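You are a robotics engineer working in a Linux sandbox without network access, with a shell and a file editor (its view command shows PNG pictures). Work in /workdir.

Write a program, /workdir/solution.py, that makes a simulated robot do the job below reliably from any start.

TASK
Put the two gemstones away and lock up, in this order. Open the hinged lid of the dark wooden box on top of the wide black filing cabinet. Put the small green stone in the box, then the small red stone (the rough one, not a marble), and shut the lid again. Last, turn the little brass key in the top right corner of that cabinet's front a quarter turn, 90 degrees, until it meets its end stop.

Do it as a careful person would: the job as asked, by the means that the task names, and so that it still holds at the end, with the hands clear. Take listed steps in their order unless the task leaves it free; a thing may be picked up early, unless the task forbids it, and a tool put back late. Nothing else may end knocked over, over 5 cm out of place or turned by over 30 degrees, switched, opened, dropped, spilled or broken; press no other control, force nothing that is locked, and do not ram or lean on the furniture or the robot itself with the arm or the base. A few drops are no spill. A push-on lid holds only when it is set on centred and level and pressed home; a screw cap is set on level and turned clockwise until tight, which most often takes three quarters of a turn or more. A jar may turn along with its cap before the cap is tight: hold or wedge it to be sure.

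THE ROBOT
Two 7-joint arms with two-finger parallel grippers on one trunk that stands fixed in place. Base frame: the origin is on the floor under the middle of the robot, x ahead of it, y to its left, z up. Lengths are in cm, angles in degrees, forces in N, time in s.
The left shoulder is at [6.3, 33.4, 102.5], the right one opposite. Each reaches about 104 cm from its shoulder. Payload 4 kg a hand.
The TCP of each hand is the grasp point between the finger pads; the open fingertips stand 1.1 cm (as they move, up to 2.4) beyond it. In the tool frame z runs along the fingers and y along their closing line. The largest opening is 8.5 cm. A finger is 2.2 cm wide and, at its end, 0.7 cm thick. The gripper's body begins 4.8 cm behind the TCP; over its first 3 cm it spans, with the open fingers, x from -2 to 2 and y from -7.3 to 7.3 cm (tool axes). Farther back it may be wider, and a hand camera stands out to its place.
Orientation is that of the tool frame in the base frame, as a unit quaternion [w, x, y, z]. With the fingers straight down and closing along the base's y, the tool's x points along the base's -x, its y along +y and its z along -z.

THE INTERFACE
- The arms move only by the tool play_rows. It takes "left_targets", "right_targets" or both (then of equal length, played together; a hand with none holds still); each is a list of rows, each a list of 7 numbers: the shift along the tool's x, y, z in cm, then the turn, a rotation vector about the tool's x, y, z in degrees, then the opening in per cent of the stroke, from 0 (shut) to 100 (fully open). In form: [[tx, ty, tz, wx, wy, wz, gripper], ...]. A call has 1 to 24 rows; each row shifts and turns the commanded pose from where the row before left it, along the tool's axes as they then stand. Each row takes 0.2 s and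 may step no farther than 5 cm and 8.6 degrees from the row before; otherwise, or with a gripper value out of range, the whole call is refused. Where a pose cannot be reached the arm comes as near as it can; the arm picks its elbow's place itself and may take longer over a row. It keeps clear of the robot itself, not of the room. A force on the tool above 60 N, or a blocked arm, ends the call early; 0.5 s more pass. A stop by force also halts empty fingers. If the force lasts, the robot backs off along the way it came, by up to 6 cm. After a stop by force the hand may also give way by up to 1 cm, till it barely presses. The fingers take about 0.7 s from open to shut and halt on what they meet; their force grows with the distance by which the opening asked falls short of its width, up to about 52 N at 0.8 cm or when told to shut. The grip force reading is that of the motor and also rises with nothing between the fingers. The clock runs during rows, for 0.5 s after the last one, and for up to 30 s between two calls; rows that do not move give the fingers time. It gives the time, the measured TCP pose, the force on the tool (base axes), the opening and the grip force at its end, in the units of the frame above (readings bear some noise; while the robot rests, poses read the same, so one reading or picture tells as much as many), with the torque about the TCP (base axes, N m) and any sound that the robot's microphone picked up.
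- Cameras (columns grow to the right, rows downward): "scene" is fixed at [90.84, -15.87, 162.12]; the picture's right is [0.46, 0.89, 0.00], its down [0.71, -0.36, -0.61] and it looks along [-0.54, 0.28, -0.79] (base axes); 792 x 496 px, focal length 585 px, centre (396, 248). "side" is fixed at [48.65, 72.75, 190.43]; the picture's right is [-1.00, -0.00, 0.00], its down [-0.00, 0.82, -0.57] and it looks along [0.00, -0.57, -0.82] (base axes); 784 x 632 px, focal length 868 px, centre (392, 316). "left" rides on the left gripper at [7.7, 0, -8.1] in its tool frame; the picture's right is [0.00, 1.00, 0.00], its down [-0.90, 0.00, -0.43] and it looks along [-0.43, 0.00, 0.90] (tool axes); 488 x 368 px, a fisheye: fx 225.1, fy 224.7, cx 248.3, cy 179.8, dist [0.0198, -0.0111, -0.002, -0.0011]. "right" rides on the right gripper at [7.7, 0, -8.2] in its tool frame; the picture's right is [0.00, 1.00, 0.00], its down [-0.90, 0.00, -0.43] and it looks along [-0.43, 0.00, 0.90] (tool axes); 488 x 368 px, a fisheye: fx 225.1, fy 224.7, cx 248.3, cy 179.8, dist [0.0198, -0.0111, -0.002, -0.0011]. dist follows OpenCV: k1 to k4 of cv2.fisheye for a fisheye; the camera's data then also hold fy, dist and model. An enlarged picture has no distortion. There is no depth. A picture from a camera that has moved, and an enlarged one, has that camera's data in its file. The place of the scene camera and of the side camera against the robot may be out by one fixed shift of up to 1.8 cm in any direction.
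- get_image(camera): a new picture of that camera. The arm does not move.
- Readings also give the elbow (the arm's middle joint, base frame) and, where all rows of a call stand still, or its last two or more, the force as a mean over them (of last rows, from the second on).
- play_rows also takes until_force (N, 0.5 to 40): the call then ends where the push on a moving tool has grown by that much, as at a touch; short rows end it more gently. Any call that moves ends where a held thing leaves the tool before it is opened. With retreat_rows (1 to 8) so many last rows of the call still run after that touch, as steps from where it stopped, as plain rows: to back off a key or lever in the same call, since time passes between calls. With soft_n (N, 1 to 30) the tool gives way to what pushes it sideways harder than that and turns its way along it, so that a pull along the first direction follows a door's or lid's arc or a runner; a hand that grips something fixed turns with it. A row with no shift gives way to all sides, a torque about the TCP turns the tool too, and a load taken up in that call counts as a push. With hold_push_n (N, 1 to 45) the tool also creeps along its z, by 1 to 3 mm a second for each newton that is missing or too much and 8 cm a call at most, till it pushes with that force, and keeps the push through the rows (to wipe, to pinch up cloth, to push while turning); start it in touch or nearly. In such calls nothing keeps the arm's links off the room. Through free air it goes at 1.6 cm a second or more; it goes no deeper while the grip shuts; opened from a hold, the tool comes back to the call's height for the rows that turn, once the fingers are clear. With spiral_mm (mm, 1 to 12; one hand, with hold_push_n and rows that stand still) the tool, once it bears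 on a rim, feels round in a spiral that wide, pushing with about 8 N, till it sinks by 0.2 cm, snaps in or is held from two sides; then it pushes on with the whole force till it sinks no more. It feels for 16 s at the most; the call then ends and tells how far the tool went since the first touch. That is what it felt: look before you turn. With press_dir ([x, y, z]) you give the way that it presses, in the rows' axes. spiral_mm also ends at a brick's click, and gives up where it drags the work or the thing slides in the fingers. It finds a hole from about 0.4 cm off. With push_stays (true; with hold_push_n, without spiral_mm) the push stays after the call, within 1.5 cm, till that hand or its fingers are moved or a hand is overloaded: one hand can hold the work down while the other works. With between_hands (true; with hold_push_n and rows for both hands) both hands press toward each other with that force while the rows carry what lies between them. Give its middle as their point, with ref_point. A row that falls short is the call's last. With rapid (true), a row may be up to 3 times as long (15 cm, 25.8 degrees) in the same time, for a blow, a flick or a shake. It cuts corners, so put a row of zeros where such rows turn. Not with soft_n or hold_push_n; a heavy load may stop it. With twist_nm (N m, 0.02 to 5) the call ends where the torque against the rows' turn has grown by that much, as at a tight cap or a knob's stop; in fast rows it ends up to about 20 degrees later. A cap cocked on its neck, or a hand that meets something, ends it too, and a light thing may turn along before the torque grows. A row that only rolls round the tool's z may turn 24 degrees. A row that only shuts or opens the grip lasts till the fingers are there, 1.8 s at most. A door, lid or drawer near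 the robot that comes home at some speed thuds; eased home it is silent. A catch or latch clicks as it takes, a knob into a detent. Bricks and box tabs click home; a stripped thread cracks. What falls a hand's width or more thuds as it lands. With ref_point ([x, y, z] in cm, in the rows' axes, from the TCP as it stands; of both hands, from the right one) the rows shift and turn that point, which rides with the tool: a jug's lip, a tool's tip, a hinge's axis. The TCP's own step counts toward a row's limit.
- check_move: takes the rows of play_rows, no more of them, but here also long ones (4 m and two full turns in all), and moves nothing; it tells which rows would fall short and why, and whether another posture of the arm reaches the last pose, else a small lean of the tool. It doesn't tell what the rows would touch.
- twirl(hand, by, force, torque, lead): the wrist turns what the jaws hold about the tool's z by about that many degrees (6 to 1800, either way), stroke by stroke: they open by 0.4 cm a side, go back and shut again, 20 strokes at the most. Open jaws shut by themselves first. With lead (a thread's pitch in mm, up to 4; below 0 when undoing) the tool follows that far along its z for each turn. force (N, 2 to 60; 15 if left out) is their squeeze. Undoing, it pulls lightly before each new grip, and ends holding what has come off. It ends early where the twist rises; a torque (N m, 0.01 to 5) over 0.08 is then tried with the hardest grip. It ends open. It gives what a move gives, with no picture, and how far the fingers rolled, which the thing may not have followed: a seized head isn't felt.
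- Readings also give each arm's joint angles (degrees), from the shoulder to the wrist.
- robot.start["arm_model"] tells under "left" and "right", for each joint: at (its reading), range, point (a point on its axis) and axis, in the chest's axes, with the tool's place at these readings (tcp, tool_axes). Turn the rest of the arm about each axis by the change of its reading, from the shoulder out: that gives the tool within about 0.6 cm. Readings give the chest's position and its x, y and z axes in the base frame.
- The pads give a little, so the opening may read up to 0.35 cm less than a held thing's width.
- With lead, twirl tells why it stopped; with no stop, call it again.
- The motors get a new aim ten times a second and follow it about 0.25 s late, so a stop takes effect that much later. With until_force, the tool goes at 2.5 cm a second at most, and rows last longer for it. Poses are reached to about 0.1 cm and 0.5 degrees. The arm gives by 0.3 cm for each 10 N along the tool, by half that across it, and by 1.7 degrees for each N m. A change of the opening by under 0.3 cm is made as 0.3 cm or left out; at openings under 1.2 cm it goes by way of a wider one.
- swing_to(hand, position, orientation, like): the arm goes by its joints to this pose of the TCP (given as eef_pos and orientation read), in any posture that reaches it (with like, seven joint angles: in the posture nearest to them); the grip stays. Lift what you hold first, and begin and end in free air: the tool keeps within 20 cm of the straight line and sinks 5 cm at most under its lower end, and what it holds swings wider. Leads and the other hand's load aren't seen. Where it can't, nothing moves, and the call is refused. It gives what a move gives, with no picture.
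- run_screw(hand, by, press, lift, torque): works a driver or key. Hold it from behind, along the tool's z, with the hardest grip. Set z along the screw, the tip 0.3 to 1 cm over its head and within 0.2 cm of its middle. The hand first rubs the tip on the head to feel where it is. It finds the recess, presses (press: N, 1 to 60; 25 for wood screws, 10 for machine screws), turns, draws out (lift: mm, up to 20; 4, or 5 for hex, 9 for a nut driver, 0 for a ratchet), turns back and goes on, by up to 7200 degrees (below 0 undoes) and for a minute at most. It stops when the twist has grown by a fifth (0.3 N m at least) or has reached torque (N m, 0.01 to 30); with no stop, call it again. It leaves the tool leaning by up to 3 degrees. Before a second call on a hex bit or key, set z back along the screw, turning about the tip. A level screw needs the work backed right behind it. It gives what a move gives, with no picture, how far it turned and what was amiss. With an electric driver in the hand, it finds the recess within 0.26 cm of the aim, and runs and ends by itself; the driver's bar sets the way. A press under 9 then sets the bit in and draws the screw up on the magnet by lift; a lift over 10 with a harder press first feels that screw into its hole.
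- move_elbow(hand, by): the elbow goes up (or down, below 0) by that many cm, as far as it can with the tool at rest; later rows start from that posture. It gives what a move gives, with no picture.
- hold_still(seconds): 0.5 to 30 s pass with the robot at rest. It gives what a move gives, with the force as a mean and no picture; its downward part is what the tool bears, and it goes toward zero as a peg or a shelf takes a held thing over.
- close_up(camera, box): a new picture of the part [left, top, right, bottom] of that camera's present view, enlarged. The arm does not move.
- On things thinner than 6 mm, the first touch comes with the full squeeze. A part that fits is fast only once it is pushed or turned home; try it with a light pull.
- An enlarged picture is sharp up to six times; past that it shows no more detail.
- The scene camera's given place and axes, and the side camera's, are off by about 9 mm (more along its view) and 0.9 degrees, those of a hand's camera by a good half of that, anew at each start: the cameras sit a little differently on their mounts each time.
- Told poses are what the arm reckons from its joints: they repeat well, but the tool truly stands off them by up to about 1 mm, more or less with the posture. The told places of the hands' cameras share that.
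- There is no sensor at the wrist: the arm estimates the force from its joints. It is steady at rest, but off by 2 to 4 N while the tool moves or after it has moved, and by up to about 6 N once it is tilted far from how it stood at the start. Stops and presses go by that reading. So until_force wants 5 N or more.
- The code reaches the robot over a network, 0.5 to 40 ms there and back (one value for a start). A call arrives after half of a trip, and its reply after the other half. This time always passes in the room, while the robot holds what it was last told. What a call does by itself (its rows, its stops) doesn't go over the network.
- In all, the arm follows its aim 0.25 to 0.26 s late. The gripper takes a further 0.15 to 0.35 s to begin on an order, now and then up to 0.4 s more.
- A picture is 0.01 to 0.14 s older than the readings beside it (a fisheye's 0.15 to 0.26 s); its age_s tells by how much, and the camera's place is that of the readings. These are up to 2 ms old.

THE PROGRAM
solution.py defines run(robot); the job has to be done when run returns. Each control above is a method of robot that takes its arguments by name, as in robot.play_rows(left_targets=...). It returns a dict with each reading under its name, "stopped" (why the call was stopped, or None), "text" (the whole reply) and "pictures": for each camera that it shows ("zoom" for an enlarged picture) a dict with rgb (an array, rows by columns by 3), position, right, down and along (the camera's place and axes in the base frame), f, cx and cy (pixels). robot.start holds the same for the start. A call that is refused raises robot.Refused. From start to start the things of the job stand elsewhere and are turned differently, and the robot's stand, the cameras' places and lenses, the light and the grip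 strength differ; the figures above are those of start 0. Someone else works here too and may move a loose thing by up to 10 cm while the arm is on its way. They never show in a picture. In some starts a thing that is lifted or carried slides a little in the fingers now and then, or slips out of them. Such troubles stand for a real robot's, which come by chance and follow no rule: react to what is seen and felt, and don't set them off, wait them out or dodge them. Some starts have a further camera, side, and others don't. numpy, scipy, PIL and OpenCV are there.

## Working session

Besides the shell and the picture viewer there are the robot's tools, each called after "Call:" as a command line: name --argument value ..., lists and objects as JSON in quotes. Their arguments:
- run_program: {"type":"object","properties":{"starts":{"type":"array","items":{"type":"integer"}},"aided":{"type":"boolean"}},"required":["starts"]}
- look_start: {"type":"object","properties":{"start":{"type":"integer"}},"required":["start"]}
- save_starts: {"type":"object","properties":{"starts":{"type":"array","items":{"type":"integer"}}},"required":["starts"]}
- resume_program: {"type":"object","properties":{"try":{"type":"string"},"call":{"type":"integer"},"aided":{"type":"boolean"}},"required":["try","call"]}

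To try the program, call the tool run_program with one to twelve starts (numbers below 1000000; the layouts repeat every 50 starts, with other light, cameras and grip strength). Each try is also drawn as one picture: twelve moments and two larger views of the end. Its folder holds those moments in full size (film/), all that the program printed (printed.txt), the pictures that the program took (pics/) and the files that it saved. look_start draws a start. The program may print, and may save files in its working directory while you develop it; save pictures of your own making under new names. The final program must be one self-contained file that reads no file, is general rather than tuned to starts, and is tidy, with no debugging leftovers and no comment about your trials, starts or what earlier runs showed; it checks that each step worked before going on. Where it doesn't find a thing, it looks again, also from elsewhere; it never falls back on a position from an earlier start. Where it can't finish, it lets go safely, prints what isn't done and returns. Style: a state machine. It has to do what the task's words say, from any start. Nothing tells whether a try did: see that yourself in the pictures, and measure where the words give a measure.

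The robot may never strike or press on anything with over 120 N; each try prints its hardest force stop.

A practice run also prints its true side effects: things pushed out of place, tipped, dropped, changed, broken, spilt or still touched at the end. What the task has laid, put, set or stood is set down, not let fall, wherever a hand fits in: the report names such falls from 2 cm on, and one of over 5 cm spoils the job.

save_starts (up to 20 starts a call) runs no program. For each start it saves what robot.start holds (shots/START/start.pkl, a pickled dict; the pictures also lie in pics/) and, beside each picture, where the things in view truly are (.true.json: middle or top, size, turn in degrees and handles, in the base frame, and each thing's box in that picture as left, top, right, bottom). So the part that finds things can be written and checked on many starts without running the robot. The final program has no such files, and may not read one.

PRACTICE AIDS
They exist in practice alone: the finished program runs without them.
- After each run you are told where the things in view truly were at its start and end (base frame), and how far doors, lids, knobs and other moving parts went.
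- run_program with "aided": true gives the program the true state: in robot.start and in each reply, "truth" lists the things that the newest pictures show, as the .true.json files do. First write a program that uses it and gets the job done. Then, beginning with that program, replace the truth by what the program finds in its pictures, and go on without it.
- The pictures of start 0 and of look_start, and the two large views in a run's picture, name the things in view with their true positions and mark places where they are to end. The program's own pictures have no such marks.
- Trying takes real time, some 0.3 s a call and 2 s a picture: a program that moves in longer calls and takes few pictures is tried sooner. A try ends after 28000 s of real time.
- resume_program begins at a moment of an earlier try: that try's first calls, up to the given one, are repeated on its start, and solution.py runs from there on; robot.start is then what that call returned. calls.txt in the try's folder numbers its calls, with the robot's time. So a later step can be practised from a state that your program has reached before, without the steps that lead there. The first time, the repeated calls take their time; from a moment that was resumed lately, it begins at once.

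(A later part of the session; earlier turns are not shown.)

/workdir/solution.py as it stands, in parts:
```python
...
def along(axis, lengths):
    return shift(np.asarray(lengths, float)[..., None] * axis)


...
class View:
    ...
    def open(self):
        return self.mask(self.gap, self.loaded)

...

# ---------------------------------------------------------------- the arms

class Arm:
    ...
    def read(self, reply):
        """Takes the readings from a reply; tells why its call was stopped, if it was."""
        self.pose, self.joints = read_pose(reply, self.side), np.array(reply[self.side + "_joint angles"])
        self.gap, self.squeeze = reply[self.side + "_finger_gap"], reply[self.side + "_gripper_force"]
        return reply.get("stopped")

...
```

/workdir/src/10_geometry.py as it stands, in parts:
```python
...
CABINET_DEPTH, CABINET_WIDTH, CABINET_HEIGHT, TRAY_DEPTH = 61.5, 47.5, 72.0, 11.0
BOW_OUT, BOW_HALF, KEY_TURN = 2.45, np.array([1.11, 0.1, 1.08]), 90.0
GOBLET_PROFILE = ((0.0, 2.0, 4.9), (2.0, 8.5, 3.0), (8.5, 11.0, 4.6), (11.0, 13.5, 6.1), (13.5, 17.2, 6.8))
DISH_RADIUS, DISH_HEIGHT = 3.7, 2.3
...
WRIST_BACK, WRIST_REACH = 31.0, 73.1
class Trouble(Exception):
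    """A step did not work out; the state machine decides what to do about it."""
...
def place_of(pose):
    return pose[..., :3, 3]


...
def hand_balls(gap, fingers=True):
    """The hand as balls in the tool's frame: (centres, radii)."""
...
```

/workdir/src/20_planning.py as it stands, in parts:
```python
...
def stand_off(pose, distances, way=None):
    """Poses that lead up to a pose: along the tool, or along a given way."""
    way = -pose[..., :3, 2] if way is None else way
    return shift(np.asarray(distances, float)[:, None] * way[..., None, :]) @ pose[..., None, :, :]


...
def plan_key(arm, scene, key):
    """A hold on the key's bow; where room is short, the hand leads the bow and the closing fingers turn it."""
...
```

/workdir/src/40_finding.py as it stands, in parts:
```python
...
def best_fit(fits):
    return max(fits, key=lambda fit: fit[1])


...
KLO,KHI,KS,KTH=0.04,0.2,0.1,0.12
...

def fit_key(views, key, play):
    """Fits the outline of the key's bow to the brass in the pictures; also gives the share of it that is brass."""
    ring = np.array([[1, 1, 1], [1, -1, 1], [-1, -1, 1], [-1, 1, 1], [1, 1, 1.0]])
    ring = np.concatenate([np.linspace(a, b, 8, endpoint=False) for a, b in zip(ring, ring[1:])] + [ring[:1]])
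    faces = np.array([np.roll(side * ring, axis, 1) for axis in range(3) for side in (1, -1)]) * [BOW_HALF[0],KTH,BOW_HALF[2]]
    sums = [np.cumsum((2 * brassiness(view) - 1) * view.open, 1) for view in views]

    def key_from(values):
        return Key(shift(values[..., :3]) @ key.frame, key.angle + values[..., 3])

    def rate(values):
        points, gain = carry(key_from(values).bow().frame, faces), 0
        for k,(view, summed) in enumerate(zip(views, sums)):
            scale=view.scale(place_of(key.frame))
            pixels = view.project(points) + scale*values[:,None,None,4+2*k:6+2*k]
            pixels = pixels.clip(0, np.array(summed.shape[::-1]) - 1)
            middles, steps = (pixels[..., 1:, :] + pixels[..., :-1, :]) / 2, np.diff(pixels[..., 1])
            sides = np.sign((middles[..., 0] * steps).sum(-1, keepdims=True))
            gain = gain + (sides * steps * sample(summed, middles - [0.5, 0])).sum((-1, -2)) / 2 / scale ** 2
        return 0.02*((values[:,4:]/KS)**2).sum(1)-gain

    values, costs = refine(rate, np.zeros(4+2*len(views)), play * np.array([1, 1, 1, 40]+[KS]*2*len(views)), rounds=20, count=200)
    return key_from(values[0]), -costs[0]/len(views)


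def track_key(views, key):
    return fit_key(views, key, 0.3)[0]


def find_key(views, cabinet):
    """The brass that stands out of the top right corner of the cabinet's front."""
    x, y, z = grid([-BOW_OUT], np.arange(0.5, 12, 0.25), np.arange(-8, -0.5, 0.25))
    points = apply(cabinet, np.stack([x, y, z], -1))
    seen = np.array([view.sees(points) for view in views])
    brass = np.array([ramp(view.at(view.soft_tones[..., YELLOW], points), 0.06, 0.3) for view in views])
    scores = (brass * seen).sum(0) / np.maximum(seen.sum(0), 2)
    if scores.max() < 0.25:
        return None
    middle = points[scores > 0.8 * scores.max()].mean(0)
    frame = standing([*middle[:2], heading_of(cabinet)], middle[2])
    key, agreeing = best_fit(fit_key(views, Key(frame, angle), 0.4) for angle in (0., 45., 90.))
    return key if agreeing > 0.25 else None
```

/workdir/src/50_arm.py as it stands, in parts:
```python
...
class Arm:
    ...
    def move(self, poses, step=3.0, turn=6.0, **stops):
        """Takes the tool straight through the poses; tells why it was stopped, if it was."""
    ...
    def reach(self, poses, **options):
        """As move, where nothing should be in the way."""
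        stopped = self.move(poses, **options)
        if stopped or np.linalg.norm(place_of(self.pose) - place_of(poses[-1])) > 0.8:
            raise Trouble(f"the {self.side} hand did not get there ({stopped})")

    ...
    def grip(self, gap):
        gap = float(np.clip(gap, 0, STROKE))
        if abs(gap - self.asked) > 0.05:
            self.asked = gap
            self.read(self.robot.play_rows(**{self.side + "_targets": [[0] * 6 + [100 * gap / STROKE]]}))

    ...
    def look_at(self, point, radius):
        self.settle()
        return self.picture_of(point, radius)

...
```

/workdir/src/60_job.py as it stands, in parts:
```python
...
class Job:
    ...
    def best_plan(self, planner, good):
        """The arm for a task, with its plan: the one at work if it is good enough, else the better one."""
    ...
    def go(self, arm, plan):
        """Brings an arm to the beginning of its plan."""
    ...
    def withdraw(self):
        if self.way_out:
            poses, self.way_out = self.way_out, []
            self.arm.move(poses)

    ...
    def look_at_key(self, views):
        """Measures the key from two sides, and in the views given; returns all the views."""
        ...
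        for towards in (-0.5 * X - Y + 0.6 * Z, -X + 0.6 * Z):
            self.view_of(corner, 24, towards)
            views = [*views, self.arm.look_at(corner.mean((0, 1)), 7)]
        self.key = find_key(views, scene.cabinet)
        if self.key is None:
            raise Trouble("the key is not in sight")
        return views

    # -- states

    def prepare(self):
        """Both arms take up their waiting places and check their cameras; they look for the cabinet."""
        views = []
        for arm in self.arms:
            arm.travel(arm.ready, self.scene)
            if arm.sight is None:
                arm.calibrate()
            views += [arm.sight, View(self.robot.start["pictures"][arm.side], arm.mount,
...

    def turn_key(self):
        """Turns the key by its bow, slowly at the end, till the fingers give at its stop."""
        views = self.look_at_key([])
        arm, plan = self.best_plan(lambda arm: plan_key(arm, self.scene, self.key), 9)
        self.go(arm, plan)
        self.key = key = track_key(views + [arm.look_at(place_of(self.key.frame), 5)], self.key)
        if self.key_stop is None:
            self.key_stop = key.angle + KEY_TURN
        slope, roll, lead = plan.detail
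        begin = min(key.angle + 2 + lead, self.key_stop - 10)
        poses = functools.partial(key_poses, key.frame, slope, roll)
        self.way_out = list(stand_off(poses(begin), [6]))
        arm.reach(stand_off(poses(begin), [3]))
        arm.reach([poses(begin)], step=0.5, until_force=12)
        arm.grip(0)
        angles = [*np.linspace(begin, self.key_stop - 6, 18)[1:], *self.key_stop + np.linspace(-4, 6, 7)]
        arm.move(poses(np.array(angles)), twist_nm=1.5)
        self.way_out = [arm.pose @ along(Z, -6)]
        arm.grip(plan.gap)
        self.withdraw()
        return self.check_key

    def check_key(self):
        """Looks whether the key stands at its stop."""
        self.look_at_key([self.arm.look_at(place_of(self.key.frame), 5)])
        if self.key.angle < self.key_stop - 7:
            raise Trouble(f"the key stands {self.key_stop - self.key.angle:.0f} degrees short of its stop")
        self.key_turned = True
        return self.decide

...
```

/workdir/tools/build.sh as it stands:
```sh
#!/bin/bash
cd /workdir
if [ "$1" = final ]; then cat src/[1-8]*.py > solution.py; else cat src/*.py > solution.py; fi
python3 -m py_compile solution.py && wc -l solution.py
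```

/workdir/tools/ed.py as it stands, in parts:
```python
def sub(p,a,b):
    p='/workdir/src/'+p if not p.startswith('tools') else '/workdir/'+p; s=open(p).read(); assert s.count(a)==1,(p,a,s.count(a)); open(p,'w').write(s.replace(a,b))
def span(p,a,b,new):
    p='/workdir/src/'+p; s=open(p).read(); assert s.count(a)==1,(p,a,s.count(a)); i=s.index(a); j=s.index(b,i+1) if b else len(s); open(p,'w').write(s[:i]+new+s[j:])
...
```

```bash
cd /workdir; sed -n 272,296p src/10_geometry.py; sed -n 352,385p src/20_planning.py; cat tools/evalkey.py; cat tools/lg.sh; cat src/90_dev.py
```

```text
    def breadth(self, heading):
        off = np.radians(heading - self.heading)
        return np.hypot(self.length * np.cos(off), self.width * np.sin(off))


@dataclass
class Key:
    frame: np.ndarray       # in the middle of the bow, x into the lock and z up
    angle: float            # of the bow, clockwise from upright

    def bow(self):
        return Block(self.frame @ spin(X, self.angle), BOW_HALF, (0.05, 0.05, 0.05))


@dataclass
class Scene:
    """What has been found so far."""
    cabinet: np.ndarray = None      # the top's front right corner, x to the back and y to the left
    box: Box = None
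    lid_unsure: bool = False        # whether the lid may stand at any angle
    stones: list = field(default_factory=list)
    clutter: dict = field(default_factory=dict)

    def top(self):
        return self.cabinet[2, 3]
    far = np.max([np.linalg.norm(place_of(frames) - each.chain.shoulder, axis=1) for each in arms], 0)
    costs = np.where(room > 1, 6 * shortage(free, 10) + 3 * shortage(room, 4) + far / 8, np.inf)
    return pick_path(arm, paths, costs, scene.solids())


def key_poses(key, slope, roll, angles):
    """Tool poses that hold the key's bow while it turns; key is the bow's middle, x into the lock."""
    sine, cosine = np.sin(np.radians(slope)), np.cos(np.radians(slope))
    bite = 0.9
    back = bite * cosine + PAD_HALF_WIDTH * sine - 0.9
    return (key @ spin(X, angles) @ along(X, -max(back, 0)) @ hand_down(0.0, 90 - slope) @ spin(Z, roll)
            @ along(Z, bite - fingertip(0.3)))


def plan_key(arm, scene, key):
    """A hold on the key's bow; where room is short, the hand leads the bow and the closing fingers turn it."""
    slopes, rolls, leads = grid(np.arange(20, 91, 5), (0.0, 180.0), (0, 15, 30))
    turns = [key_poses(key.frame, slope, roll, np.linspace(min(key.angle + lead, 60), 100, 8))
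             for slope, roll, lead in zip(slopes, rolls, leads)]
    paths = np.array([np.concatenate([stand_off(t[0], [6, 3]), t, stand_off(t[-1], [3, 6])]) for t in turns])
    room = hand_clearance(paths, hand_balls(2.5, fingers=False), scene.solids() + arm.chain.trunk).min(1)
    costs = np.where(room > 0.4, (slopes / 70) ** 2 + 6 * shortage(room, 2.0) ** 2 + rolls / 180 + leads / 8, np.inf)
    plan = pick_path(arm, paths, costs, scene.solids())
    return plan and replace(plan, gap=2.5, detail=(slopes[plan.detail], rolls[plan.detail], leads[plan.detail]))


def plan_look(arm, scene, points, distance, towards=Z, apart=()):
    """A pose from which the hand's camera sees most of the points from about this far and this side.

    It keeps away from the places in apart, from which pictures have been taken already.
    """
    rng, count, middle = np.random.default_rng(3), 2500, points.mean(0)
    ways = unit(unit(towards) + 0.33 * rng.standard_normal((count, 3)))
    eyes = middle + ways * distance * rng.uniform(0.8, 1.3, (count, 1))
exec(open('/workdir/tools/dev.py').read())
for kv in os.environ.get('SET','').split(): exec(kv)
def test(d):
    R=Run(d); out=[]; t=time.process_time()
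    ns=[i for i,c in enumerate(R.calls) if c[0] in('find_key','track_key')][:3]
    if len(ns)<3: return d,None
    key=None
    for n in ns:
        a=R.args(n); k=R.truth(n)['filing cabinet key']
        key=find_key(*a) if R.calls[n][0]=='find_key' else track_key(a[0],key)
        if key is None: return d,'none'
        out+=[*(place_of(key.frame)-k['handles'][0]-[.14,0,.05]),key.angle-k['now']]
    return d,np.array(out+[time.process_time()-t])
if __name__=='__main__':
    import multiprocessing as mp
    ds=[os.path.basename(os.path.dirname(p)) for r in sys.argv[1:] for p in sorted(glob.glob(f'/workdir/runs/{r}_start*/views.pkl'))]
    E=[]
    for d,e in mp.Pool(2).imap(test,ds):
        if e is None: continue
        if isinstance(e,str): print(d,e); continue
        E.append(e)
        if abs(e[4:7]).max()>.2 or abs(e[7])>3.5 or abs(e[11])>4: print(d,e[4:8],e[8:12])
    E=np.array(E); print(len(E),'mean',E.mean(0),'\nstd',E.std(0),'\nmax',abs(E).max(0))
#!/bin/bash
# lg.sh RUN from to : compact log
grep -v -E "plan_look|plan_transit|find_goblet|find_dish|\.swing|calibrate|find_cabinet" /workdir/runs/$1/log.txt | sed -e 's/  */ /g' -e 's/\[ /[/g' -e 's/; the commanded pose.*heard/ heard/' -e 's/; the commanded pose is now the measured one//' | cut -c1-210 | sed -n "$2,$3p"

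# ---- dev only
import pickle, time, traceback, copy
TRUTH = False
np.set_printoptions(precision=2, suppress=True, linewidth=200)
class Spy:
    def __init__(s, robot):
        s.r=robot; s.start=robot.start; s.Refused=robot.Refused; s.truth={}; s.t=0; s.n=0; s.f=open('log.txt','w'); s.views=[]; s.take(robot.start); s.depth=0
    def take(s,r):
        for t in r.get('truth') or []: s.truth[t['name']]=t
    def log(s,*a): print(f'{s.t:6.1f} #{s.n}',*a,file=s.f,flush=True)
    def __getattr__(s,name):
        def call(**k):
            s.n+=1
            try: r=getattr(s.r,name)(**k)
            except s.Refused as e: s.log('  REFUSED',name,str(e)[:200]); raise
            s.take(r); s.t=r.get('time_s',s.t)
            h=k.get('hand') or ('left' if 'left_targets' in k else 'right')
            if name=='play_rows':
                rows=k[h+'_targets']; snd=[l for l in r['text'].split('\n') if 'sound' in l.lower() or 'heard' in l.lower()]
                s.log('  .rows',h[0],len(rows),f'g{rows[-1][-1]:.0f}','F',r[h+'_contact_force'],'T',r[h+'_wrist_torque'],'gap',r[h+'_finger_gap'],r[h+'_gripper_force'],(r['stopped'] or '')[:150],*snd)
            if name=='swing_to': s.log('  .swing',h[0],np.array(k['position']).round(),'dq',int(np.abs(np.array(r[h+'_joint angles'])-k['like']).max()),r['stopped'] or '')
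            if name=='check_move' and 'every row' not in r['text']: s.log('  CHECK',r['text'][:400])
            return r
        return call
def _tbox(T):
    b=T.get('keepsake box'); l=T.get('keepsake box lid')
    if not (b and l): return None
    a=np.array(l['axis']); h1=np.degrees(np.arctan2(a[0],-a[1])); h=b['yaw']-90.; h+=0.5*((h1-h+180)%360-180)
    B=Box(standing([*b['centre'][:2],h]),float(l['now']) if l['now']>.5 else 0.)
    e=np.mean([np.zeros(3),np.array(l['pivot'])-place_of(B.lid_frame()),np.array(l['handles'][0])-apply(B.lid_frame(),[14.7,0,.4])],0)
    return Box(shift(e*[1,1,0])@B.frame,B.angle)
def _short(x):
    if isinstance(x,Plan): return f'Plan c{x.cost:.1f} gap{x.gap:.1f} {x.detail} q{x.joints.round()}'.replace('np.float64','').replace('np.int64','')
    if isinstance(x,Box):
        v=box_values(x); t=_tbox(SPY.truth)
        if not t: return f'Box{v}'
        d=v-box_values(t); d[2]=(d[2]+180)%360-180
        return f"Box true{box_values(t).round(1)} err{d.round(1)} tab{t.tab().local(place_of(x.tab().frame))}"
    if isinstance(x,Key):
        k=SPY.truth.get('filing cabinet key')
        return f'Key{place_of(x.frame)} {x.angle:.1f}'+(f" err{place_of(x.frame)-k['handles'][0]} now {k['now']}" if k else '')
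    if isinstance(x,(tuple,list)): return '('+', '.join(map(_short,x[:1] if x and isinstance(x[0],Column) else x[:3]))+')'
    if isinstance(x,Column): return f'Col{x.foot}'
    if isinstance(x,np.ndarray): return str(x[:3,3] if x.shape==(4,4) else x)
    if isinstance(x,float): return f'{x:.2f}'
    return str(x)
def _true(name,a,r,tr):
    t=_tbox(SPY.truth)
    if name=='find_box' and t: return t
    if name=='track_box' and t: return t
    return r
CALLS=[]; SCORES=[]; _bf=best_fit
def best_fit(fits):
    r=_bf(fits); SCORES.append(r[1]); return r
def _wrap(name):
    f=globals()[name]
    def g(*a,**k):
        if SPY.depth: return f(*a,**k)
        keep=name[:4] in('find','meas','trac')
        if keep: CALLS.append((name,SPY.t,[[getattr(v,'idx',None) for v in x] if isinstance(x,list) and x and isinstance(x[0],View) else x.idx if isinstance(x,View) else _plain(x) for x in a],copy.deepcopy(SPY.truth)))
        t=time.process_time(); SPY.depth+=1; SCORES.clear()
        try: r=f(*a,**k)
        finally: SPY.depth-=1
        who=a[0].side[0] if isinstance(a[0],Arm) else ''
        st=[x for x in a if isinstance(x,Stone)]; tr=st and SPY.truth.get({'green':'malachite stone','red':'jasper stone'}[st[0].name])
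        SPY.log(' ',name,who,f'[{len(CALLS)-1}]' if keep else '',_short(r) if name!='plan_transit' else len(r),*( [st[0].name] if st else []),*(['true',tr['centre'],tr['yaw']] if tr and keep else []),f'{time.process_time()-t:.1f}s',f'score {np.array(SCORES[-2:])}' if name[-4:] in('_box','_key') and keep else '')
        return _true(name,a,r,tr) if TRUTH else r
    globals()[name]=g
def _plain(x):
    if isinstance(x,(Box,Stone,Scene,Column,Key)): return (type(x).__name__,{k:_plain(v) for k,v in vars(x).items()})
    if isinstance(x,dict): return {k:_plain(v) for k,v in x.items()}
    if isinstance(x,list): return [_plain(v) for v in x]
    return x
for _n in 'fit_mount find_cabinet find_box track_box find_goblet find_dish find_stone find_stowed measure_stone find_key track_key handier_place plan_slide plan_lid plan_pick plan_stow plan_lay plan_key plan_look plan_transit'.split(): _wrap(_n)
_vinit=View.__init__
def _vi(s,picture,*a,**k):
    _vinit(s,picture,*a,**k); s.idx=len(SPY.views); SPY.views.append((picture,a,k,SPY.t))
View.__init__=_vi
def _state(name):
    f=getattr(Job,name)
    def g(self):
        SPY.log(name.upper())
        try: return f(self)
        except Trouble as e: SPY.log('TROUBLE',e); raise
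    g.__name__=name; setattr(Job,name,g)
for _n in 'prepare survey inspect judge_box slide_box open_lid shut_lid locate_stone pick_stone shift_stone stow_stone hand_over turn_key check_key recover finish'.split():
    if hasattr(Job,_n): _state(_n)
def run(robot):
    global SPY
    SPY=Spy(robot)
    try: Job(SPY).run()
    except Exception: SPY.log(traceback.format_exc()); print(traceback.format_exc()[-600:])
    finally:
        for p,*_ in SPY.views: p['rgb']=cv2.imencode('.png',p['rgb'])[1] if p['rgb'].ndim==3 else p['rgb']
        pickle.dump((SPY.views,CALLS),open('views.pkl','wb'))
```

```bash
cd /workdir; export OMP_NUM_THREADS=1 OPENBLAS_NUM_THREADS=1
python3 - <<'E'
import re
cur=open('src/40_finding.py').read()
old=open('runs/021_start57/solution.py').read()
a=old.index('def fit_key'); b=old.index('# ---------------------------------------------------------------- the arms')
sec=old[a:b].rstrip()+'\n'
t0=sec.index('def track_key'); t1=sec.index('def find_key')
sec=sec[:t0]+'''def track_key(views, key):
    """The key, from several guesses at how far it stands out, and then at its angle."""
    key = best_fit(fit_key(views, replace(key, frame=key.frame @ along(X, depth)), 0.3)
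                   for depth in np.linspace(-0.8, 0.8, 5))[0]
    return best_fit(fit_key(views, replace(key, angle=key.angle + turn), play)
                    for turn in (-8, 0, 8) for play in (0.12, 0.3))[0]


'''+sec[t1:]
i=cur.index('KLO,KHI')
open('src/40_finding.py','w').write(cur[:i]+sec)
E
tools/build.sh; time python3 tools/evalkey.py 013 014 015 016 017 019 020 021
```

```text
2277 solution.py
013_start32 [ 0.09  0.08 -0.11 -1.  ] [ 0.05 -0.05  0.04 10.1 ]
013_start35 [-0.24  0.06 -0.09  0.92] [-0.02 -0.04 -0.02  0.3 ]
013_start55 [-0.    0.07 -0.02  0.85] [-0.05  0.01  0.11  6.1 ]
014_start4 [-0.02  0.04  0.08  1.99] [-0.05  0.09 -0.01  5.75]
014_start7 [0.07 0.   0.01 1.45] [-0.31 -0.01  0.1   7.88]
015_start1 [ 0.02  0.06 -0.04  0.83] [-0.07  0.11  0.05  7.  ]
015_start16 [0.   0.22 0.   0.9 ] [-0.34  0.08  0.12  7.51]
015_start52 [-0.02 -0.    0.13  0.62] [-0.07  0.01  0.1   8.13]
015_start53 [-0.01  0.08  0.13 -6.44] [-0.03  0.05  0.13  7.01]
016_start20 [-0.38 -0.12 -0.1   4.96] [ 0.04 -0.04 -0.09  1.13]
016_start24 [-0.05  0.13  0.06  6.64] [-0.09 -0.01  0.16 -0.34]
016_start30 [-0.01  0.02 -0.1   0.1 ] [-0.11  0.01  0.07  7.92]
017_start33 [-0.06  0.02  0.02 -1.29] [-0.05 -0.14  0.03  4.75]
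017_start39 [ 0.04 -0.1  -0.14 -0.29] [-0.01 -0.07 -0.06  5.15]
017_start56 [ 0.07  0.01 -0.02  4.01] [0.04 0.04 0.05 9.53]
019_start14 [ 0.03 -0.01 -0.04  0.6 ] [-0.24 -0.06 -0.    6.26]
019_start55 [-0.01  0.01  0.01  0.94] [-0.05  0.02  0.11  5.89]
019_start6 [ 0.02 -0.01  0.04  2.18] [-0.37  0.12  0.12  9.7 ]
020_start84 [ 0.02  0.21 -0.08  0.11] [ 0.12 -0.02 -0.1   0.84]
021_start53 [0.02 0.03 0.03 3.48] [0.02 0.03 0.09 9.87]
021_start57 [0.01 0.06 0.08 1.66] [-0.04 -0.02  0.32 10.64]
021_start58 [ 0.08  0.14 -0.11  4.25] [ 0.08 -0.04 -0.08  1.08]
021_start59 [ 0.02 -0.01 -0.08  0.79] [-0.06  0.   -0.01  6.58]
021_start64 [ 0.02  0.05 -0.04  0.7 ] [-0.03 -0.    0.09  5.91]
50 mean [ 0.    0.01  0.    0.83  0.    0.02 -0.01  1.1  -0.02  0.01  0.01  3.18  3.27] 
std [0.07 0.09 0.08 1.87 0.08 0.08 0.08 1.85 0.11 0.07 0.1  3.69 0.17] 
max [ 0.36  0.27  0.23  6.74  0.38  0.22  0.18  6.64  0.37  0.2   0.32 10.64  3.67]
real	1m23.513s
user	2m42.427s
sys	0m2.276s
```

```bash
cd /workdir; for d in runs/019_start* runs/021_start*; do echo $d; awk '/TURN_KEY/{f=1} f' $d/log.txt | grep -E "plan_key|\.rows|find_key|track_key" | sed -e 's/  */ /g' -e 's/\[ /[/g' | cut -c1-170 | tail -9; done | head -120
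```

```text
runs/019_start14
 283.4 #177 track_key [37] Key[53.67 -13.51 70.11] 0.6 err[0.17 -0.01 0.01] now -0.0 0.4s score [0.83]
 284.7 #178 .rows r 2 g29 F [-1.3, 0.5, 1.0] T [-0.09, -0.13, -0.32] gap 2.52 0.0 
 286.4 #179 .rows r 6 g29 F [0.1, -0.7, 0.2] T [-0.11, 0.04, -0.16] gap 2.52 0.1 
 287.9 #180 .rows r 1 g0 F [0.0, -2.3, -0.1] T [-0.18, 0.01, -0.01] gap 0.23 46.0 
 293.6 #181 .rows r 24 g0 F [0.3, -4.8, -2.4] T [-0.79, -0.42, -0.56] gap 0.41 48.0 
 294.9 #182 .rows r 1 g29 F [-1.7, -3.0, -3.4] T [0.12, -0.43, -0.76] gap 2.49 0.1 
 296.0 #183 .rows r 3 g29 F [-1.7, -2.3, -2.3] T [0.15, -0.43, -0.78] gap 2.49 0.0 
 302.4 #187 .rows r 1 g100 F [-0.5, -1.6, -2.2] T [0.35, -0.21, -0.49] gap 8.53 0.1 
 306.4 #192 find_key [38] Key[53.63 -13.64 70.21] 91.4 err[0.13 -0.14 0.11] now 90.0 1.1s score [0.48 0.5 ]
runs/019_start24
 322.6 #195 track_key [40] Key[53.63 -13.36 70.17] -2.6 err[0.13 0.14 0.07] now -0.0 0.6s score [0.54]
 324.1 #196 .rows r 2 g29 F [-0.4, 0.1, 1.0] T [0.07, 0.05, -0.06] gap 2.45 0.1 
 325.9 #197 .rows r 6 g29 F [0.3, -1.9, 0.2] T [0.21, 0.13, 0.07] gap 2.45 0.1 
 327.2 #198 .rows r 1 g0 F [-0.7, -4.1, 2.4] T [0.47, -0.1, 0.02] gap 0.24 54.0 
 332.5 #199 .rows r 24 g0 F [-2.5, -2.9, -1.2] T [-0.84, -0.17, 0.04] gap 0.27 53.8 
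 334.2 #200 .rows r 1 g29 F [-0.8, 0.8, -0.1] T [0.06, 0.1, -0.51] gap 2.48 0.0 
 335.3 #201 .rows r 3 g29 F [0.9, 1.2, -0.5] T [0.02, 0.11, -0.35] gap 2.48 0.0 
 350.2 #208 .rows r 1 g100 F [-0.3, 0.4, -0.1] T [-0.23, 0.16, -0.41] gap 8.52 0.1 
 362.5 #217 find_key [41] Key[53.7 -13.54 70.15] 87.2 err[0.2 -0.04 0.05] now 90.0 1.1s score [0.43 0.45]
runs/019_start34
 242.7 #150 track_key [33] Key[48.75 -8.42 70.12] 1.6 err[0.25 0.08 0.02] now -0.0 0.5s score [0.6]
 244.1 #151 .rows r 2 g29 F [-1.5, -0.6, 0.9] T [0.07, -0.08, -0.06] gap 2.52 0.0 
 245.8 #152 .rows r 6 g29 F [-1.0, 0.3, 1.2] T [-0.04, -0.05, -0.05] gap 2.52 0.0 
 247.1 #153 .rows r 1 g0 F [-0.8, -0.1, 0.2] T [-0.08, -0.38, -0.02] gap 0.23 44.3 
 254.7 #154 .rows r 24 g0 F [-2.9, 4.2, 0.1] T [-1.32, 0.18, -0.8] gap 0.32 45.2 stopped in row 24 (right hand): the torque grew by the amount asked; the commanded pose i
 256.2 #155 .rows r 1 g29 F [-1.0, 3.0, -0.2] T [-0.19, 0.4, -0.72] gap 2.48 0.1 
 257.2 #156 .rows r 2 g29 F [-2.0, 2.7, -1.1] T [-0.28, 0.14, -0.79] gap 2.48 0.1 
 272.8 #163 .rows r 1 g100 F [-0.4, 1.8, -0.7] T [-0.4, 0.1, -0.3] gap 8.53 0.2 
 282.0 #169 find_key [34] Key[48.73 -8.53 70.09] 93.9 err[0.23 -0.03 -0.01] now 90.0 0.9s score [0.61 0.63]
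runs/019_start52
 324.7 #201 track_key [43] Key[48.62 -13.51 70.29] 1.1 err[0.12 -0.01 0.19] now -0.0 0.5s score [0.61]
 325.9 #202 .rows r 1 g29 F [-0.7, 1.5, -2.1] T [-0.11, -0.21, -0.03] gap 2.56 0.0 
 327.8 #203 .rows r 7 g29 F [-0.8, 0.3, -1.7] T [-0.1, -0.23, -0.07] gap 2.56 0.0 
 329.1 #204 .rows r 1 g0 F [-1.2, 0.3, -0.3] T [-0.12, -0.61, -0.24] gap 0.23 47.8 
 334.4 #205 .rows r 24 g0 F [-3.3, -4.5, -5.2] T [0.28, -0.68, -0.21] gap 0.36 49.5 
 336.4 #206 .rows r 1 g29 F [-2.6, -0.4, -5.2] T [1.21, -0.4, -0.4] gap 2.48 0.1 
 337.5 #207 .rows r 3 g29 F [-2.0, 0.3, -5.0] T [1.03, -0.39, -0.48] gap 2.48 0.0 
 345.2 #212 .rows r 1 g100 F [-1.6, 0.1, -4.2] T [0.69, -0.28, -0.18] gap 8.53 0.2 
 358.4 #221 find_key [44] Key[48.6 -13.53 70.27] 89.6 err[0.1 -0.03 0.17] now 90.0 1.0s score [0.6 0.68]
runs/019_start55
 334.8 #213 track_key [46] Key[48.63 -13.5 70.17] 1.2 err[0.13 0. 0.07] now -0.0 0.5s score [0.75]
 336.2 #214 .rows r 2 g29 F [0.4, -1.5, -1.9] T [0.32, 0.11, -0.01] gap 2.48 0.1 
 337.9 #215 .rows r 6 g29 F [0.1, -1.8, -0.5] T [0.37, -0.02, -0.2] gap 2.48 0.0 
 339.2 #216 .rows r 1 g0 F [1.0, -0.3, 0.3] T [0.09, 0.02, 0.01] gap 0.24 52.3 
 344.5 #217 .rows r 24 g0 F [-2.1, -10.7, 0.7] T [-0.86, 0.08, -0.33] gap 0.4 55.1 
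 345.6 #218 .rows r 1 g29 F [-1.8, -7.0, -1.4] T [0.15, 0.12, -0.4] gap 2.48 0.1 
 346.7 #219 .rows r 3 g29 F [-0.8, -7.8, 0.1] T [0.07, 0.2, -0.46] gap 2.48 0.1 
 355.7 #225 .rows r 1 g100 F [-0.1, -5.9, -0.9] T [0.61, 0.04, -0.13] gap 8.52 0.0 
 368.7 #234 find_key [47] Key[48.64 -13.49 70.15] 90.2 err[0.14 0.01 0.05] now 90.0 1.0s score [0.54 0.56]
runs/019_start6
 267.0 #158 track_key [33] Key[48.66 -8.51 70.19] 2.3 err[0.16 -0.01 0.09] now -0.0 0.4s score [0.79]
 268.4 #159 .rows r 2 g29 F [0.1, 0.3, 0.0] T [0.05, -0.17, 0.1] gap 2.44 0.1 
 270.1 #160 .rows r 6 g29 F [1.2, -0.8, -0.4] T [0.15, 0.11, 0.11] gap 2.44 0.0 
 271.4 #161 .rows r 1 g0 F [0.1, -2.5, -0.7] T [-0.11, -0.45, 0.01] gap 0.23 43.2 
 277.2 #162 .rows r 24 g0 F [0.1, -6.2, -0.7] T [-0.85, -0.28, 0.31] gap 0.44 45.5 
 279.0 #163 .rows r 1 g29 F [0.2, -0.5, -1.2] T [0.23, -0.03, 0.3] gap 2.48 0.1 
 280.1 #164 .rows r 3 g29 F [0.4, -2.0, -0.8] T [0.2, 0.04, 0.29] gap 2.48 0.1 
 295.0 #170 .rows r 1 g100 F [0.1, -1.4, -1.3] T [0.45, 0.0, 0.0] gap 8.52 0.0 
 304.3 #176 find_key [34] Key[48.66 -8.37 70.28] 99.8 err[0.16 0.13 0.18] now 90.0 1.0s score [0.56 0.58]
runs/021_start53
 350.4 #209 track_key [38] Key[53.67 -13.47 70.17] 3.7 err[0.17 0.03 0.07] now -0.0 0.5s score [0.55]
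 351.8 #210 .rows r 2 g29 F [-0.6, -0.6, 0.1] T [-0.04, -0.12, 0.25] gap 2.48 0.1 
 353.5 #211 .rows r 6 g29 F [-0.8, -0.9, 3.2] T [0.1, -0.03, 0.28] gap 2.48 0.2 
 355.1 #212 .rows r 1 g0 F [-0.5, -3.5, 2.7] T [-0.06, 0.13, 0.38] gap 0.24 51.3 
 361.6 #213 .rows r 24 g0 F [-4.7, -5.3, 2.7] T [-1.47, -0.16, 0.7] gap 0.48 53.6 
 363.5 #214 .rows r 1 g29 F [0.0, -1.5, 2.3] T [-0.33, 0.0, 0.58] gap 2.48 0.1 
 364.6 #215 .rows r 3 g29 F [1.3, -0.6, 1.1] T [-0.12, -0.05, 0.65] gap 2.48 0.0 
 371.0 #219 .rows r 1 g100 F [0.4, 0.6, 1.0] T [-0.13, 0.13, 0.28] gap 8.52 0.1 
 375.1 #224 find_key [39] Key[53.66 -13.47 70.23] 99.8 err[0.16 0.03 0.13] now 90.0 0.9s score [0.48 0.53]
runs/021_start57
 289.3 #176 track_key [38] Key[49.2 -18.43 70.22] 1.2 err[0.7 0.07 0.12] now -0.0 0.5s score [0.47]
 290.7 #177 .rows r 2 g29 F [-1.2, -0.5, -0.7] T [-0.11, -0.32, 0.2] gap 2.52 0.3 
 292.4 #178 .rows r 6 g29 F [1.0, -1.7, -0.8] T [0.17, 0.03, 0.04] gap 2.52 0.0 
 293.7 #179 .rows r 1 g0 F [-0.7, -2.1, -0.2] T [0.3, -0.27, 0.1] gap 0.6 48.0 
 299.1 #180 .rows r 24 g0 F [-0.7, -3.6, 2.3] T [-0.61, -0.03, 0.99] gap 0.55 48.2 
 301.0 #181 .rows r 1 g29 F [4.0, 0.8, 1.9] T [-0.26, -0.3, 0.74] gap 2.48 0.1 
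 302.1 #182 .rows r 3 g29 F [2.3, 1.4, 1.5] T [-0.09, -0.01, 0.48] gap 2.48 0.0 
 308.5 #186 .rows r 1 g100 F [1.6, -1.6, -0.2] T [0.04, 0.24, 0.32] gap 8.47 0.1 
 312.4 #191 find_key [39] Key[48.63 -18.5 70.37] 92.0 err[0.13 0. 0.27] now 86.8 1.0s score [0.45 0.45]
runs/021_start58
 273.1 #170 track_key [28] Key[58.7 -13.43 70.13] 1.4 err[0.2 0.07 0.03] now -0.0 0.5s score [0.6]
 274.5 #171 .rows r 2 g29 F [0.2, 0.1, 1.0] T [-0.04, 0.09, -0.05] gap 2.47 0.1 
 276.3 #172 .rows r 6 g29 F [-0.2, 0.8, 0.7] T [-0.19, -0.04, -0.07] gap 2.47 0.0 
 277.8 #173 .rows r 1 g0 F [0.1, -0.7, 1.1] T [-0.32, 0.24, 0.08] gap 0.24 39.1 
 283.1 #174 .rows r 24 g0 F [-5.9, -2.6, 1.2] T [-0.71, 0.27, 0.51] gap 0.41 41.2 
 285.0 #175 .rows r 1 g29 F [0.1, 0.0, 1.2] T [0.0, 0.31, 0.26] gap 2.47 0.1 
 286.7 #176 .rows r 2 g29 F [0.4, 0.7, 0.9] T [0.02, 0.32, 0.23] gap 2.47 0.0 
 294.1 #180 .rows r 1 g100 F [0.0, 1.6, 0.8] T [0.0, 0.27, 0.21] gap 8.52 0.0 
 300.8 #186 find_key [29] Key[58.61 -13.55 70.18] 88.7 err[0.11 -0.05 0.08] now 90.0 1.1s score [0.5 0.5]
runs/021_start59
 235.6 #147 track_key [30] Key[53.66 -13.52 70.07] 1.0 err[0.16 -0.02 -0.03] now -0.0 0.4s score [0.65]
 236.9 #148 .rows r 2 g29 F [-1.6, -0.8, 2.9] T [-0.16, -0.16, 0.23] gap 2.51 0.1 
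 238.6 #149 .rows r 6 g29 F [-2.2, -0.4, 1.9] T [-0.15, -0.2, 0.19] gap 2.51 0.1 
 239.9 #150 .rows r 1 g0 F [-2.3, 1.0, 1.7] T [-0.26, -0.49, 0.31] gap 0.23 39.6 
 246.1 #151 .rows r 24 g0 F [-0.6, 0.1, 7.5] T [-1.5, -0.47, 0.25] gap 0.46 42.3 
 248.1 #152 .rows r 1 g29 F [-3.3, -2.3, 4.0] T [-0.72, -0.34, -0.2] gap 2.47 0.2 
 249.0 #153 .rows r 2 g29 F [-1.0, -1.9, 3.5] T [-0.59, -0.28, 0.01] gap 2.47 0.0 
 263.2 #159 .rows r 1 g100 F [-2.0, -2.2, -1.0] T [0.28, -0.51, -0.15] gap 8.51 0.0 
 270.0 #165 find_key [31] Key[53.6 -13.5 70.12] 95.0 err[0.1 0. 0.02] now 90.0 1.0s score [0.65 0.65]
runs/021_start60
 312.1 #196 track_key [36] Key[58.64 -8.66 70.24] 2.7 err[0.14 -0.16 0.14] now -0.0 0.5s score [0.55]
 313.6 #197 .rows r 2 g29 F [2.3, -3.2, -2.8] T [0.51, 0.25, 0.49] gap 2.48 0.0 
 315.3 #198 .rows r 6 g29 F [1.2, -3.4, -2.6] T [0.44, 0.11, 0.59] gap 2.48 0.0 
 316.6 #199 .rows r 1 g0 F [2.2, -0.5, -2.5] T [0.36, -0.18, 0.37] gap 0.23 41.1 
 323.1 #200 .rows r 24 g0 F [8.4, -0.3, -4.6] T [-0.7, -0.51, 1.48] gap 0.49 43.5 
 324.8 #201 .rows r 1 g29 F [5.8, -5.1, -3.9] T [0.26, -0.33, 1.04] gap 2.48 0.0 
 325.7 #202 .rows r 2 g29 F [4.9, -5.5, -4.8] T [0.23, -0.57, 1.04] gap 2.48 0.1 
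 339.4 #210 .rows r 1 g100 F [2.8, -4.1, -5.1] T [0.9, -0.07, 0.32] gap 8.51 0.0 
 345.0 #215 find_key [37] Key[58.66 -8.58 70.11] 92.0 err[0.16 -0.08 0.01] now 90.0 1.0s score [0.55 0.55]
runs/021_start61
 256.0 #151 track_key [30] Key[58.65 -8.39 70.13] -0.2 err[0.15 0.11 0.03] now -0.0 0.5s score [0.67]
 258.2 #152 .rows r 2 g29 F [0.0, 1.7, 1.9] T [-0.18, 0.11, 0.02] gap 2.48 0.0 
 260.1 #153 .rows r 7 g29 F [-1.4, 0.7, 1.8] T [0.11, 0.11, 0.23] gap 2.48 0.1 
 261.4 #154 .rows r 1 g0 F [0.0, -1.0, 1.4] T [-0.09, 0.64, 0.57] gap 0.24 47.5 
 267.2 #155 .rows r 24 g0 F [-1.9, 0.0, 2.5] T [-1.33, 0.2, -0.1] gap 0.36 49.1 
 268.5 #156 .rows r 1 g29 F [-1.6, 2.5, 1.6] T [-0.14, 0.47, -0.16] gap 2.48 0.0 
 269.6 #157 .rows r 3 g29 F [-2.0, 2.2, 0.2] T [0.16, 0.06, -0.29] gap 2.48 0.1 
 282.0 #163 .rows r 1 g100 F [-0.8, 0.8, 0.3] T [-0.17, 0.01, 0.03] gap 8.48 0.1 
 287.6 #168 find_key [31] Key[58.61 -8.47 70.19] 89.3 err[0.11 0.03 0.09] now 90.0 1.1s score [0.58 0.74]
```

```bash
cd /workdir; for d in runs/01[3-9]_start* runs/02*_start*; do [ -f $d/log.txt ] || continue; a=$(awk '/TURN_KEY/{f=1} f' $d/log.txt | grep -E "plan_key" | tail -1 | sed -e 's/.*Plan //' -e 's/ q\[.*//'); b=$(awk '/TURN_KEY/{f=1} f' $d/log.txt | grep -E "\.rows . [0-9]+ g0 " | sed -e 's/.*gap //' | cut -c1-18 | tr '\n' '|'); echo "${d#runs/} $a $b"; done
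```

```text
013_start14  
013_start32 c3.1 gap2.5 ((85), (0.0), (0)) 0.24 38.0 |0.36 39.2 |
013_start35 c3.2 gap2.5 ((90), (0.0), (0)) 0.23 41.2 |0.4 42.1 |
013_start52  
013_start53  
013_start55 c3.0 gap2.5 ((90), (0.0), (0)) 0.24 52.7 |0.4 54.4 |
013_start68 c2.8 gap2.5 ((90), (0.0), (0)) 0.23 54.0 |0.29 54.1 |
013_start76 c3.0 gap2.5 ((55), (0.0), (0)) 0.24 49.7 |0.36 51.2 |
014_start0  
014_start1  
014_start14 c2.9 gap2.5 ((85), (0.0), (0)) 0.23 46.2 |0.41 47.6 |
014_start4 c3.7 gap2.5 ((50), (0.0), (0)) 0.24 45.1 |0.45 47.6 |
014_start52  
014_start53  
014_start6  
014_start7 c3.5 gap2.5 ((85), (0.0), (0)) 0.24 41.2 |0.4 43.0 |
015_start0 c3.2 gap2.5 ((50), (0.0), (0)) 0.24 47.1 |0.36 48.7 |
015_start1 c3.2 gap2.5 ((85), (0.0), (0)) 0.24 48.2 |0.4 49.6 |
015_start14 c2.3 gap2.5 ((85), (0.0), (0)) 0.23 45.9 |0.41 47.1 |
015_start16 c3.1 gap2.5 ((55), (0.0), (0)) 0.24 47.6 |0.4 50.5 |
015_start52 c5.1 gap2.5 ((75), (0.0), (15)) 0.23 48.0 |0.36 49.4 |
015_start53 c3.0 gap2.5 ((50), (0.0), (0)) 0.24 51.1 |0.36 52.0 |
015_start6  
015_start8 c2.7 gap2.5 ((80), (0.0), (0)) 0.24 42.2 |0.41 44.3 |
016_start17 c2.7 gap2.5 ((80), (0.0), (0)) 0.25 45.4 |0.4 47.1 |
016_start20 c3.1 gap2.5 ((80), (0.0), (0)) 0.26 38.8 |0.51 42.0 |
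016_start21 c3.1 gap2.5 ((40), (0.0), (0)) 0.24 39.8 |0.4 41.9 |
016_start22 c2.9 gap2.5 ((55), (0.0), (0)) 0.25 37.9 |0.45 40.4 |
016_start24 c2.9 gap2.5 ((55), (0.0), (0)) 0.24 54.2 |0.48 56.6 |
016_start27 c2.6 gap2.5 ((85), (0.0), (0)) 0.24 45.2 |0.44 46.8 |
016_start29 c2.9 gap2.5 ((55), (0.0), (0)) 0.25 46.0 |0.4 47.4 |
016_start30 c3.8 gap2.5 ((85), (0.0), (0)) 0.23 49.8 |0.36 51.4 |
017_start31 c3.1 gap2.5 ((85), (0.0), (0)) 0.23 39.9 |0.42 42.1 |
017_start33 c2.8 gap2.5 ((55), (0.0), (0)) 0.24 38.4 |0.32 39.1 |
017_start34 c4.9 gap2.5 ((60), (0.0), (0)) 0.23 44.6 |0.44 46.8 |
017_start36 c2.0 gap2.5 ((80), (0.0), (0)) 0.23 39.2 |0.39 41.3 |
017_start37 c3.2 gap2.5 ((85), (0.0), (0)) 0.25 43.9 |0.43 46.4 |
017_start38 c2.3 gap2.5 ((85), (0.0), (0)) 0.23 55.0 |0.41 56.3 |
017_start39 c3.0 gap2.5 ((85), (0.0), (0)) 0.23 45.1 |0.37 46.6 |
017_start56 c3.1 gap2.5 ((75), (0.0), (0)) 0.23 46.5 |0.49 49.3 |
018_start127  
018_start139  
018_start72  
018_start87  
019_start14 c2.8 gap2.5 ((85), (0.0), (0)) 0.23 46.0 |0.41 48.0 |
019_start24 c2.9 gap2.5 ((55), (0.0), (0)) 0.24 54.0 |0.27 53.8 |
019_start34 c3.7 gap2.5 ((60), (0.0), (0)) 0.23 44.3 |0.32 45.2 stopped |
019_start52 c5.1 gap2.5 ((75), (0.0), (15)) 0.23 47.8 |0.36 49.5 |
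019_start55 c4.2 gap2.5 ((90), (0.0), (0)) 0.24 52.3 |0.4 55.1 |
019_start6 c3.1 gap2.5 ((75), (0.0), (0)) 0.23 43.2 |0.44 45.5 |
020_start22 c2.9 gap2.5 ((55), (0.0), (0)) 0.25 38.5 |0.45 40.2 |
020_start33 c3.0 gap2.5 ((55), (0.0), (0)) 0.24 37.8 |0.35 38.9 |
020_start84 c5.2 gap2.5 ((75), (180.0), (0)) 0.23 47.1 |0.36 48.3 |
021_start53 c2.8 gap2.5 ((85), (0.0), (0)) 0.24 51.3 |0.48 53.6 |
021_start57 c3.4 gap2.5 ((85), (0.0), (0)) 0.6 48.0 |0.55 48.2 |
021_start58 c2.7 gap2.5 ((80), (0.0), (0)) 0.24 39.1 |0.41 41.2 |
021_start59 c3.4 gap2.5 ((55), (0.0), (0)) 0.23 39.6 |0.46 42.3 |
021_start60 c2.6 gap2.5 ((40), (0.0), (0)) 0.23 41.1 |0.49 43.5 |
021_start61 c2.5 gap2.5 ((45), (0.0), (0)) 0.24 47.5 |0.36 49.1 |
021_start62 c2.6 gap2.5 ((85), (0.0), (0)) 0.24 46.7 |0.36 48.2 |
021_start63 c4.1 gap2.5 ((75), (0.0), (0)) 0.23 40.2 |0.41 41.6 |
021_start64 c2.9 gap2.5 ((85), (0.0), (0)) 0.25 40.7 |0.39 43.1 |
021_start65 c3.1 gap2.5 ((50), (0.0), (0)) 0.24 54.0 |0.28 54.4 stopped |
```

```bash
cd /workdir; cat tools/ed.py; python3 - <<'E'
exec(open('/workdir/tools/ed.py').read())
span(J,'    def turn_key(self):','    def check_key(self):','''    def turn_key(self):
        """Turns the key by its bow, in small steps at the end, till its stop pries the fingers apart."""
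        views = self.look_at_key([])
        arm, plan = self.best_plan(lambda arm: plan_key(arm, self.scene, self.key), 9)
        self.go(arm, plan)
        self.key = track_key(views + [arm.look_at(place_of(self.key.frame), 5)], self.key)
        if self.key_stop is None:
            self.key_stop = self.key.angle + KEY_TURN
        slope, roll, lead = plan.detail
        begin = min(self.key.angle + 2 + lead, self.key_stop - 12)
        poses = self.take_key(arm, slope, roll, begin)
        try:
            arm.reach(poses(np.linspace(begin, self.key_stop - 10, 18)[1:]), twist_nm=1.5)
            free_gap = arm.gap
            for angle in self.key_stop + np.arange(-7.0, 18, 3):
                if arm.move([poses(angle)], turn=1.6, twist_nm=1.5) or arm.gap > free_gap + 0.06:
                    break
            else:
                self.key_stop += 15
                raise Trouble("the key's stop was not felt")
        finally:
            self.way_out = [arm.pose @ along(Z, -6)]
        arm.grip(KEY_GAP)
        self.withdraw()
        return self.check_key

''')
sub(J,'''    # -- states
''','''    def take_key(self, arm, slope, roll, angle):
        """Shuts the fingers on the key's bow, farther out if they meet its thick shank; returns the tool's
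        poses as a function of the bow's angle."""
        for out in (0.0, 0.4, 0.8):
            poses = functools.partial(key_poses, self.key.frame @ along(X, -out), slope, roll)
            self.way_out = list(stand_off(poses(angle), [6]))
            arm.grip(KEY_GAP)
            arm.reach(stand_off(poses(angle), [3]))
            arm.reach([poses(angle)], step=0.5, until_force=12)
            arm.grip(0)
            if arm.gap < 0.4:
                break
        if not 0.1 < arm.gap < 0.4:
            raise Trouble("the fingers do not hold the key's bow")
        return poses

    # -- states
''')
sub(G,'BOW_OUT, BOW_HALF, KEY_TURN = 2.45, np.array([1.11, 0.1, 1.08]), 90.0','BOW_OUT, BOW_HALF, KEY_TURN = 2.45, np.array([1.11, 0.1, 1.08]), 90.0\nKEY_GAP = 2.5')
sub(P,'hand_balls(2.5, fingers=False)','hand_balls(KEY_GAP, fingers=False)')
sub(P,'replace(plan, gap=2.5, detail=(slopes','replace(plan, gap=KEY_GAP, detail=(slopes')
E
sed -n 1,45p src/10_geometry.py
```

```text
def sub(p,a,b):
    p='/workdir/src/'+p if not p.startswith('tools') else '/workdir/'+p; s=open(p).read(); assert s.count(a)==1,(p,a,s.count(a)); open(p,'w').write(s.replace(a,b))
def span(p,a,b,new):
    p='/workdir/src/'+p; s=open(p).read(); assert s.count(a)==1,(p,a,s.count(a)); i=s.index(a); j=s.index(b,i+1) if b else len(s); open(p,'w').write(s[:i]+new+s[j:])
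G,P,V,F,A,J,D='10_geometry.py 20_planning.py 30_views.py 40_finding.py 50_arm.py 60_job.py 90_dev.py'.split()
"""Puts the two gemstones into the keepsake box, shuts its lid and turns the cabinet's key.

Lengths are in cm and angles in degrees; poses are 4 x 4 matrices in the base frame.
Everything is found with the hands' cameras, which are first checked against the fingers.
The parts of the file: geometry, planning, pictures, finding the things, the arms, and the job's state machine.
"""
import functools
import itertools
from collections import Counter
from dataclasses import dataclass, field, replace

import cv2
import numpy as np
from scipy.optimize import least_squares
from scipy.spatial import cKDTree
from scipy.spatial.transform import Rotation

X, Y, Z = np.eye(3)

# Sizes of the things. Where they stand is always found in the pictures.
BOX_HALF, BOX_HEIGHT, BOX_WALL, BOX_FLOOR = 7.0, 10.0, 0.6, 0.75
HINGE = np.array([-7.0, 0.0, 10.1])                  # in the box's frame, whose x points to the tab
LID_MIDDLE, LID_HALF = np.array([7.0, 0.0, 0.7]), np.array([7.0, 7.0, 0.7])      # in the lid's frame
TAB_MIDDLE, TAB_HALF = np.array([14.5, 0.0, 0.41]), np.array([0.5, 1.5, 0.21])
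LID_OPENINGS = ((97, 0), (90, 1.5), (82, 3), (74, 4.5), (66, 6))     # angles to open it to, with their handicaps
LID_STAYS = (20.0, 106.0)                            # the angles at which an open lid can stand
CABINET_DEPTH, CABINET_WIDTH, CABINET_HEIGHT, TRAY_DEPTH = 61.5, 47.5, 72.0, 11.0
BOW_OUT, BOW_HALF, KEY_TURN = 2.45, np.array([1.11, 0.1, 1.08]), 90.0
KEY_GAP = 2.5
GOBLET_PROFILE = ((0.0, 2.0, 4.9), (2.0, 8.5, 3.0), (8.5, 11.0, 4.6), (11.0, 13.5, 6.1), (13.5, 17.2, 6.8))
DISH_RADIUS, DISH_HEIGHT = 3.7, 2.3
STONE_HEIGHT, STONE_SHOULDER = 1.85, 1.3

# The robot.
STROKE, PAD_HALF_WIDTH, PAD_THICKNESS, PAD_LENGTH = 8.52, 1.1, 0.65, 3.75
WRIST_BACK, WRIST_REACH = 31.0, 73.1


class Trouble(Exception):
    """A step did not work out; the state machine decides what to do about it."""


# ---------------------------------------------------------------- geometry

def unit(v):
```

```bash
cd /workdir; python3 - <<'E'
exec(open('/workdir/tools/ed.py').read())
sub(G,'\nKEY_GAP = 2.5','')
sub(G,'WRIST_BACK, WRIST_REACH = 31.0, 73.1\n','WRIST_BACK, WRIST_REACH = 31.0, 73.1\nKEY_GAP = 2.5                                        # the fingers\' opening on their way to and from the key\n')
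E
tools/build.sh; awk 'length>120' src/[1-6]*.py | head
```

```text
2298 solution.py
```

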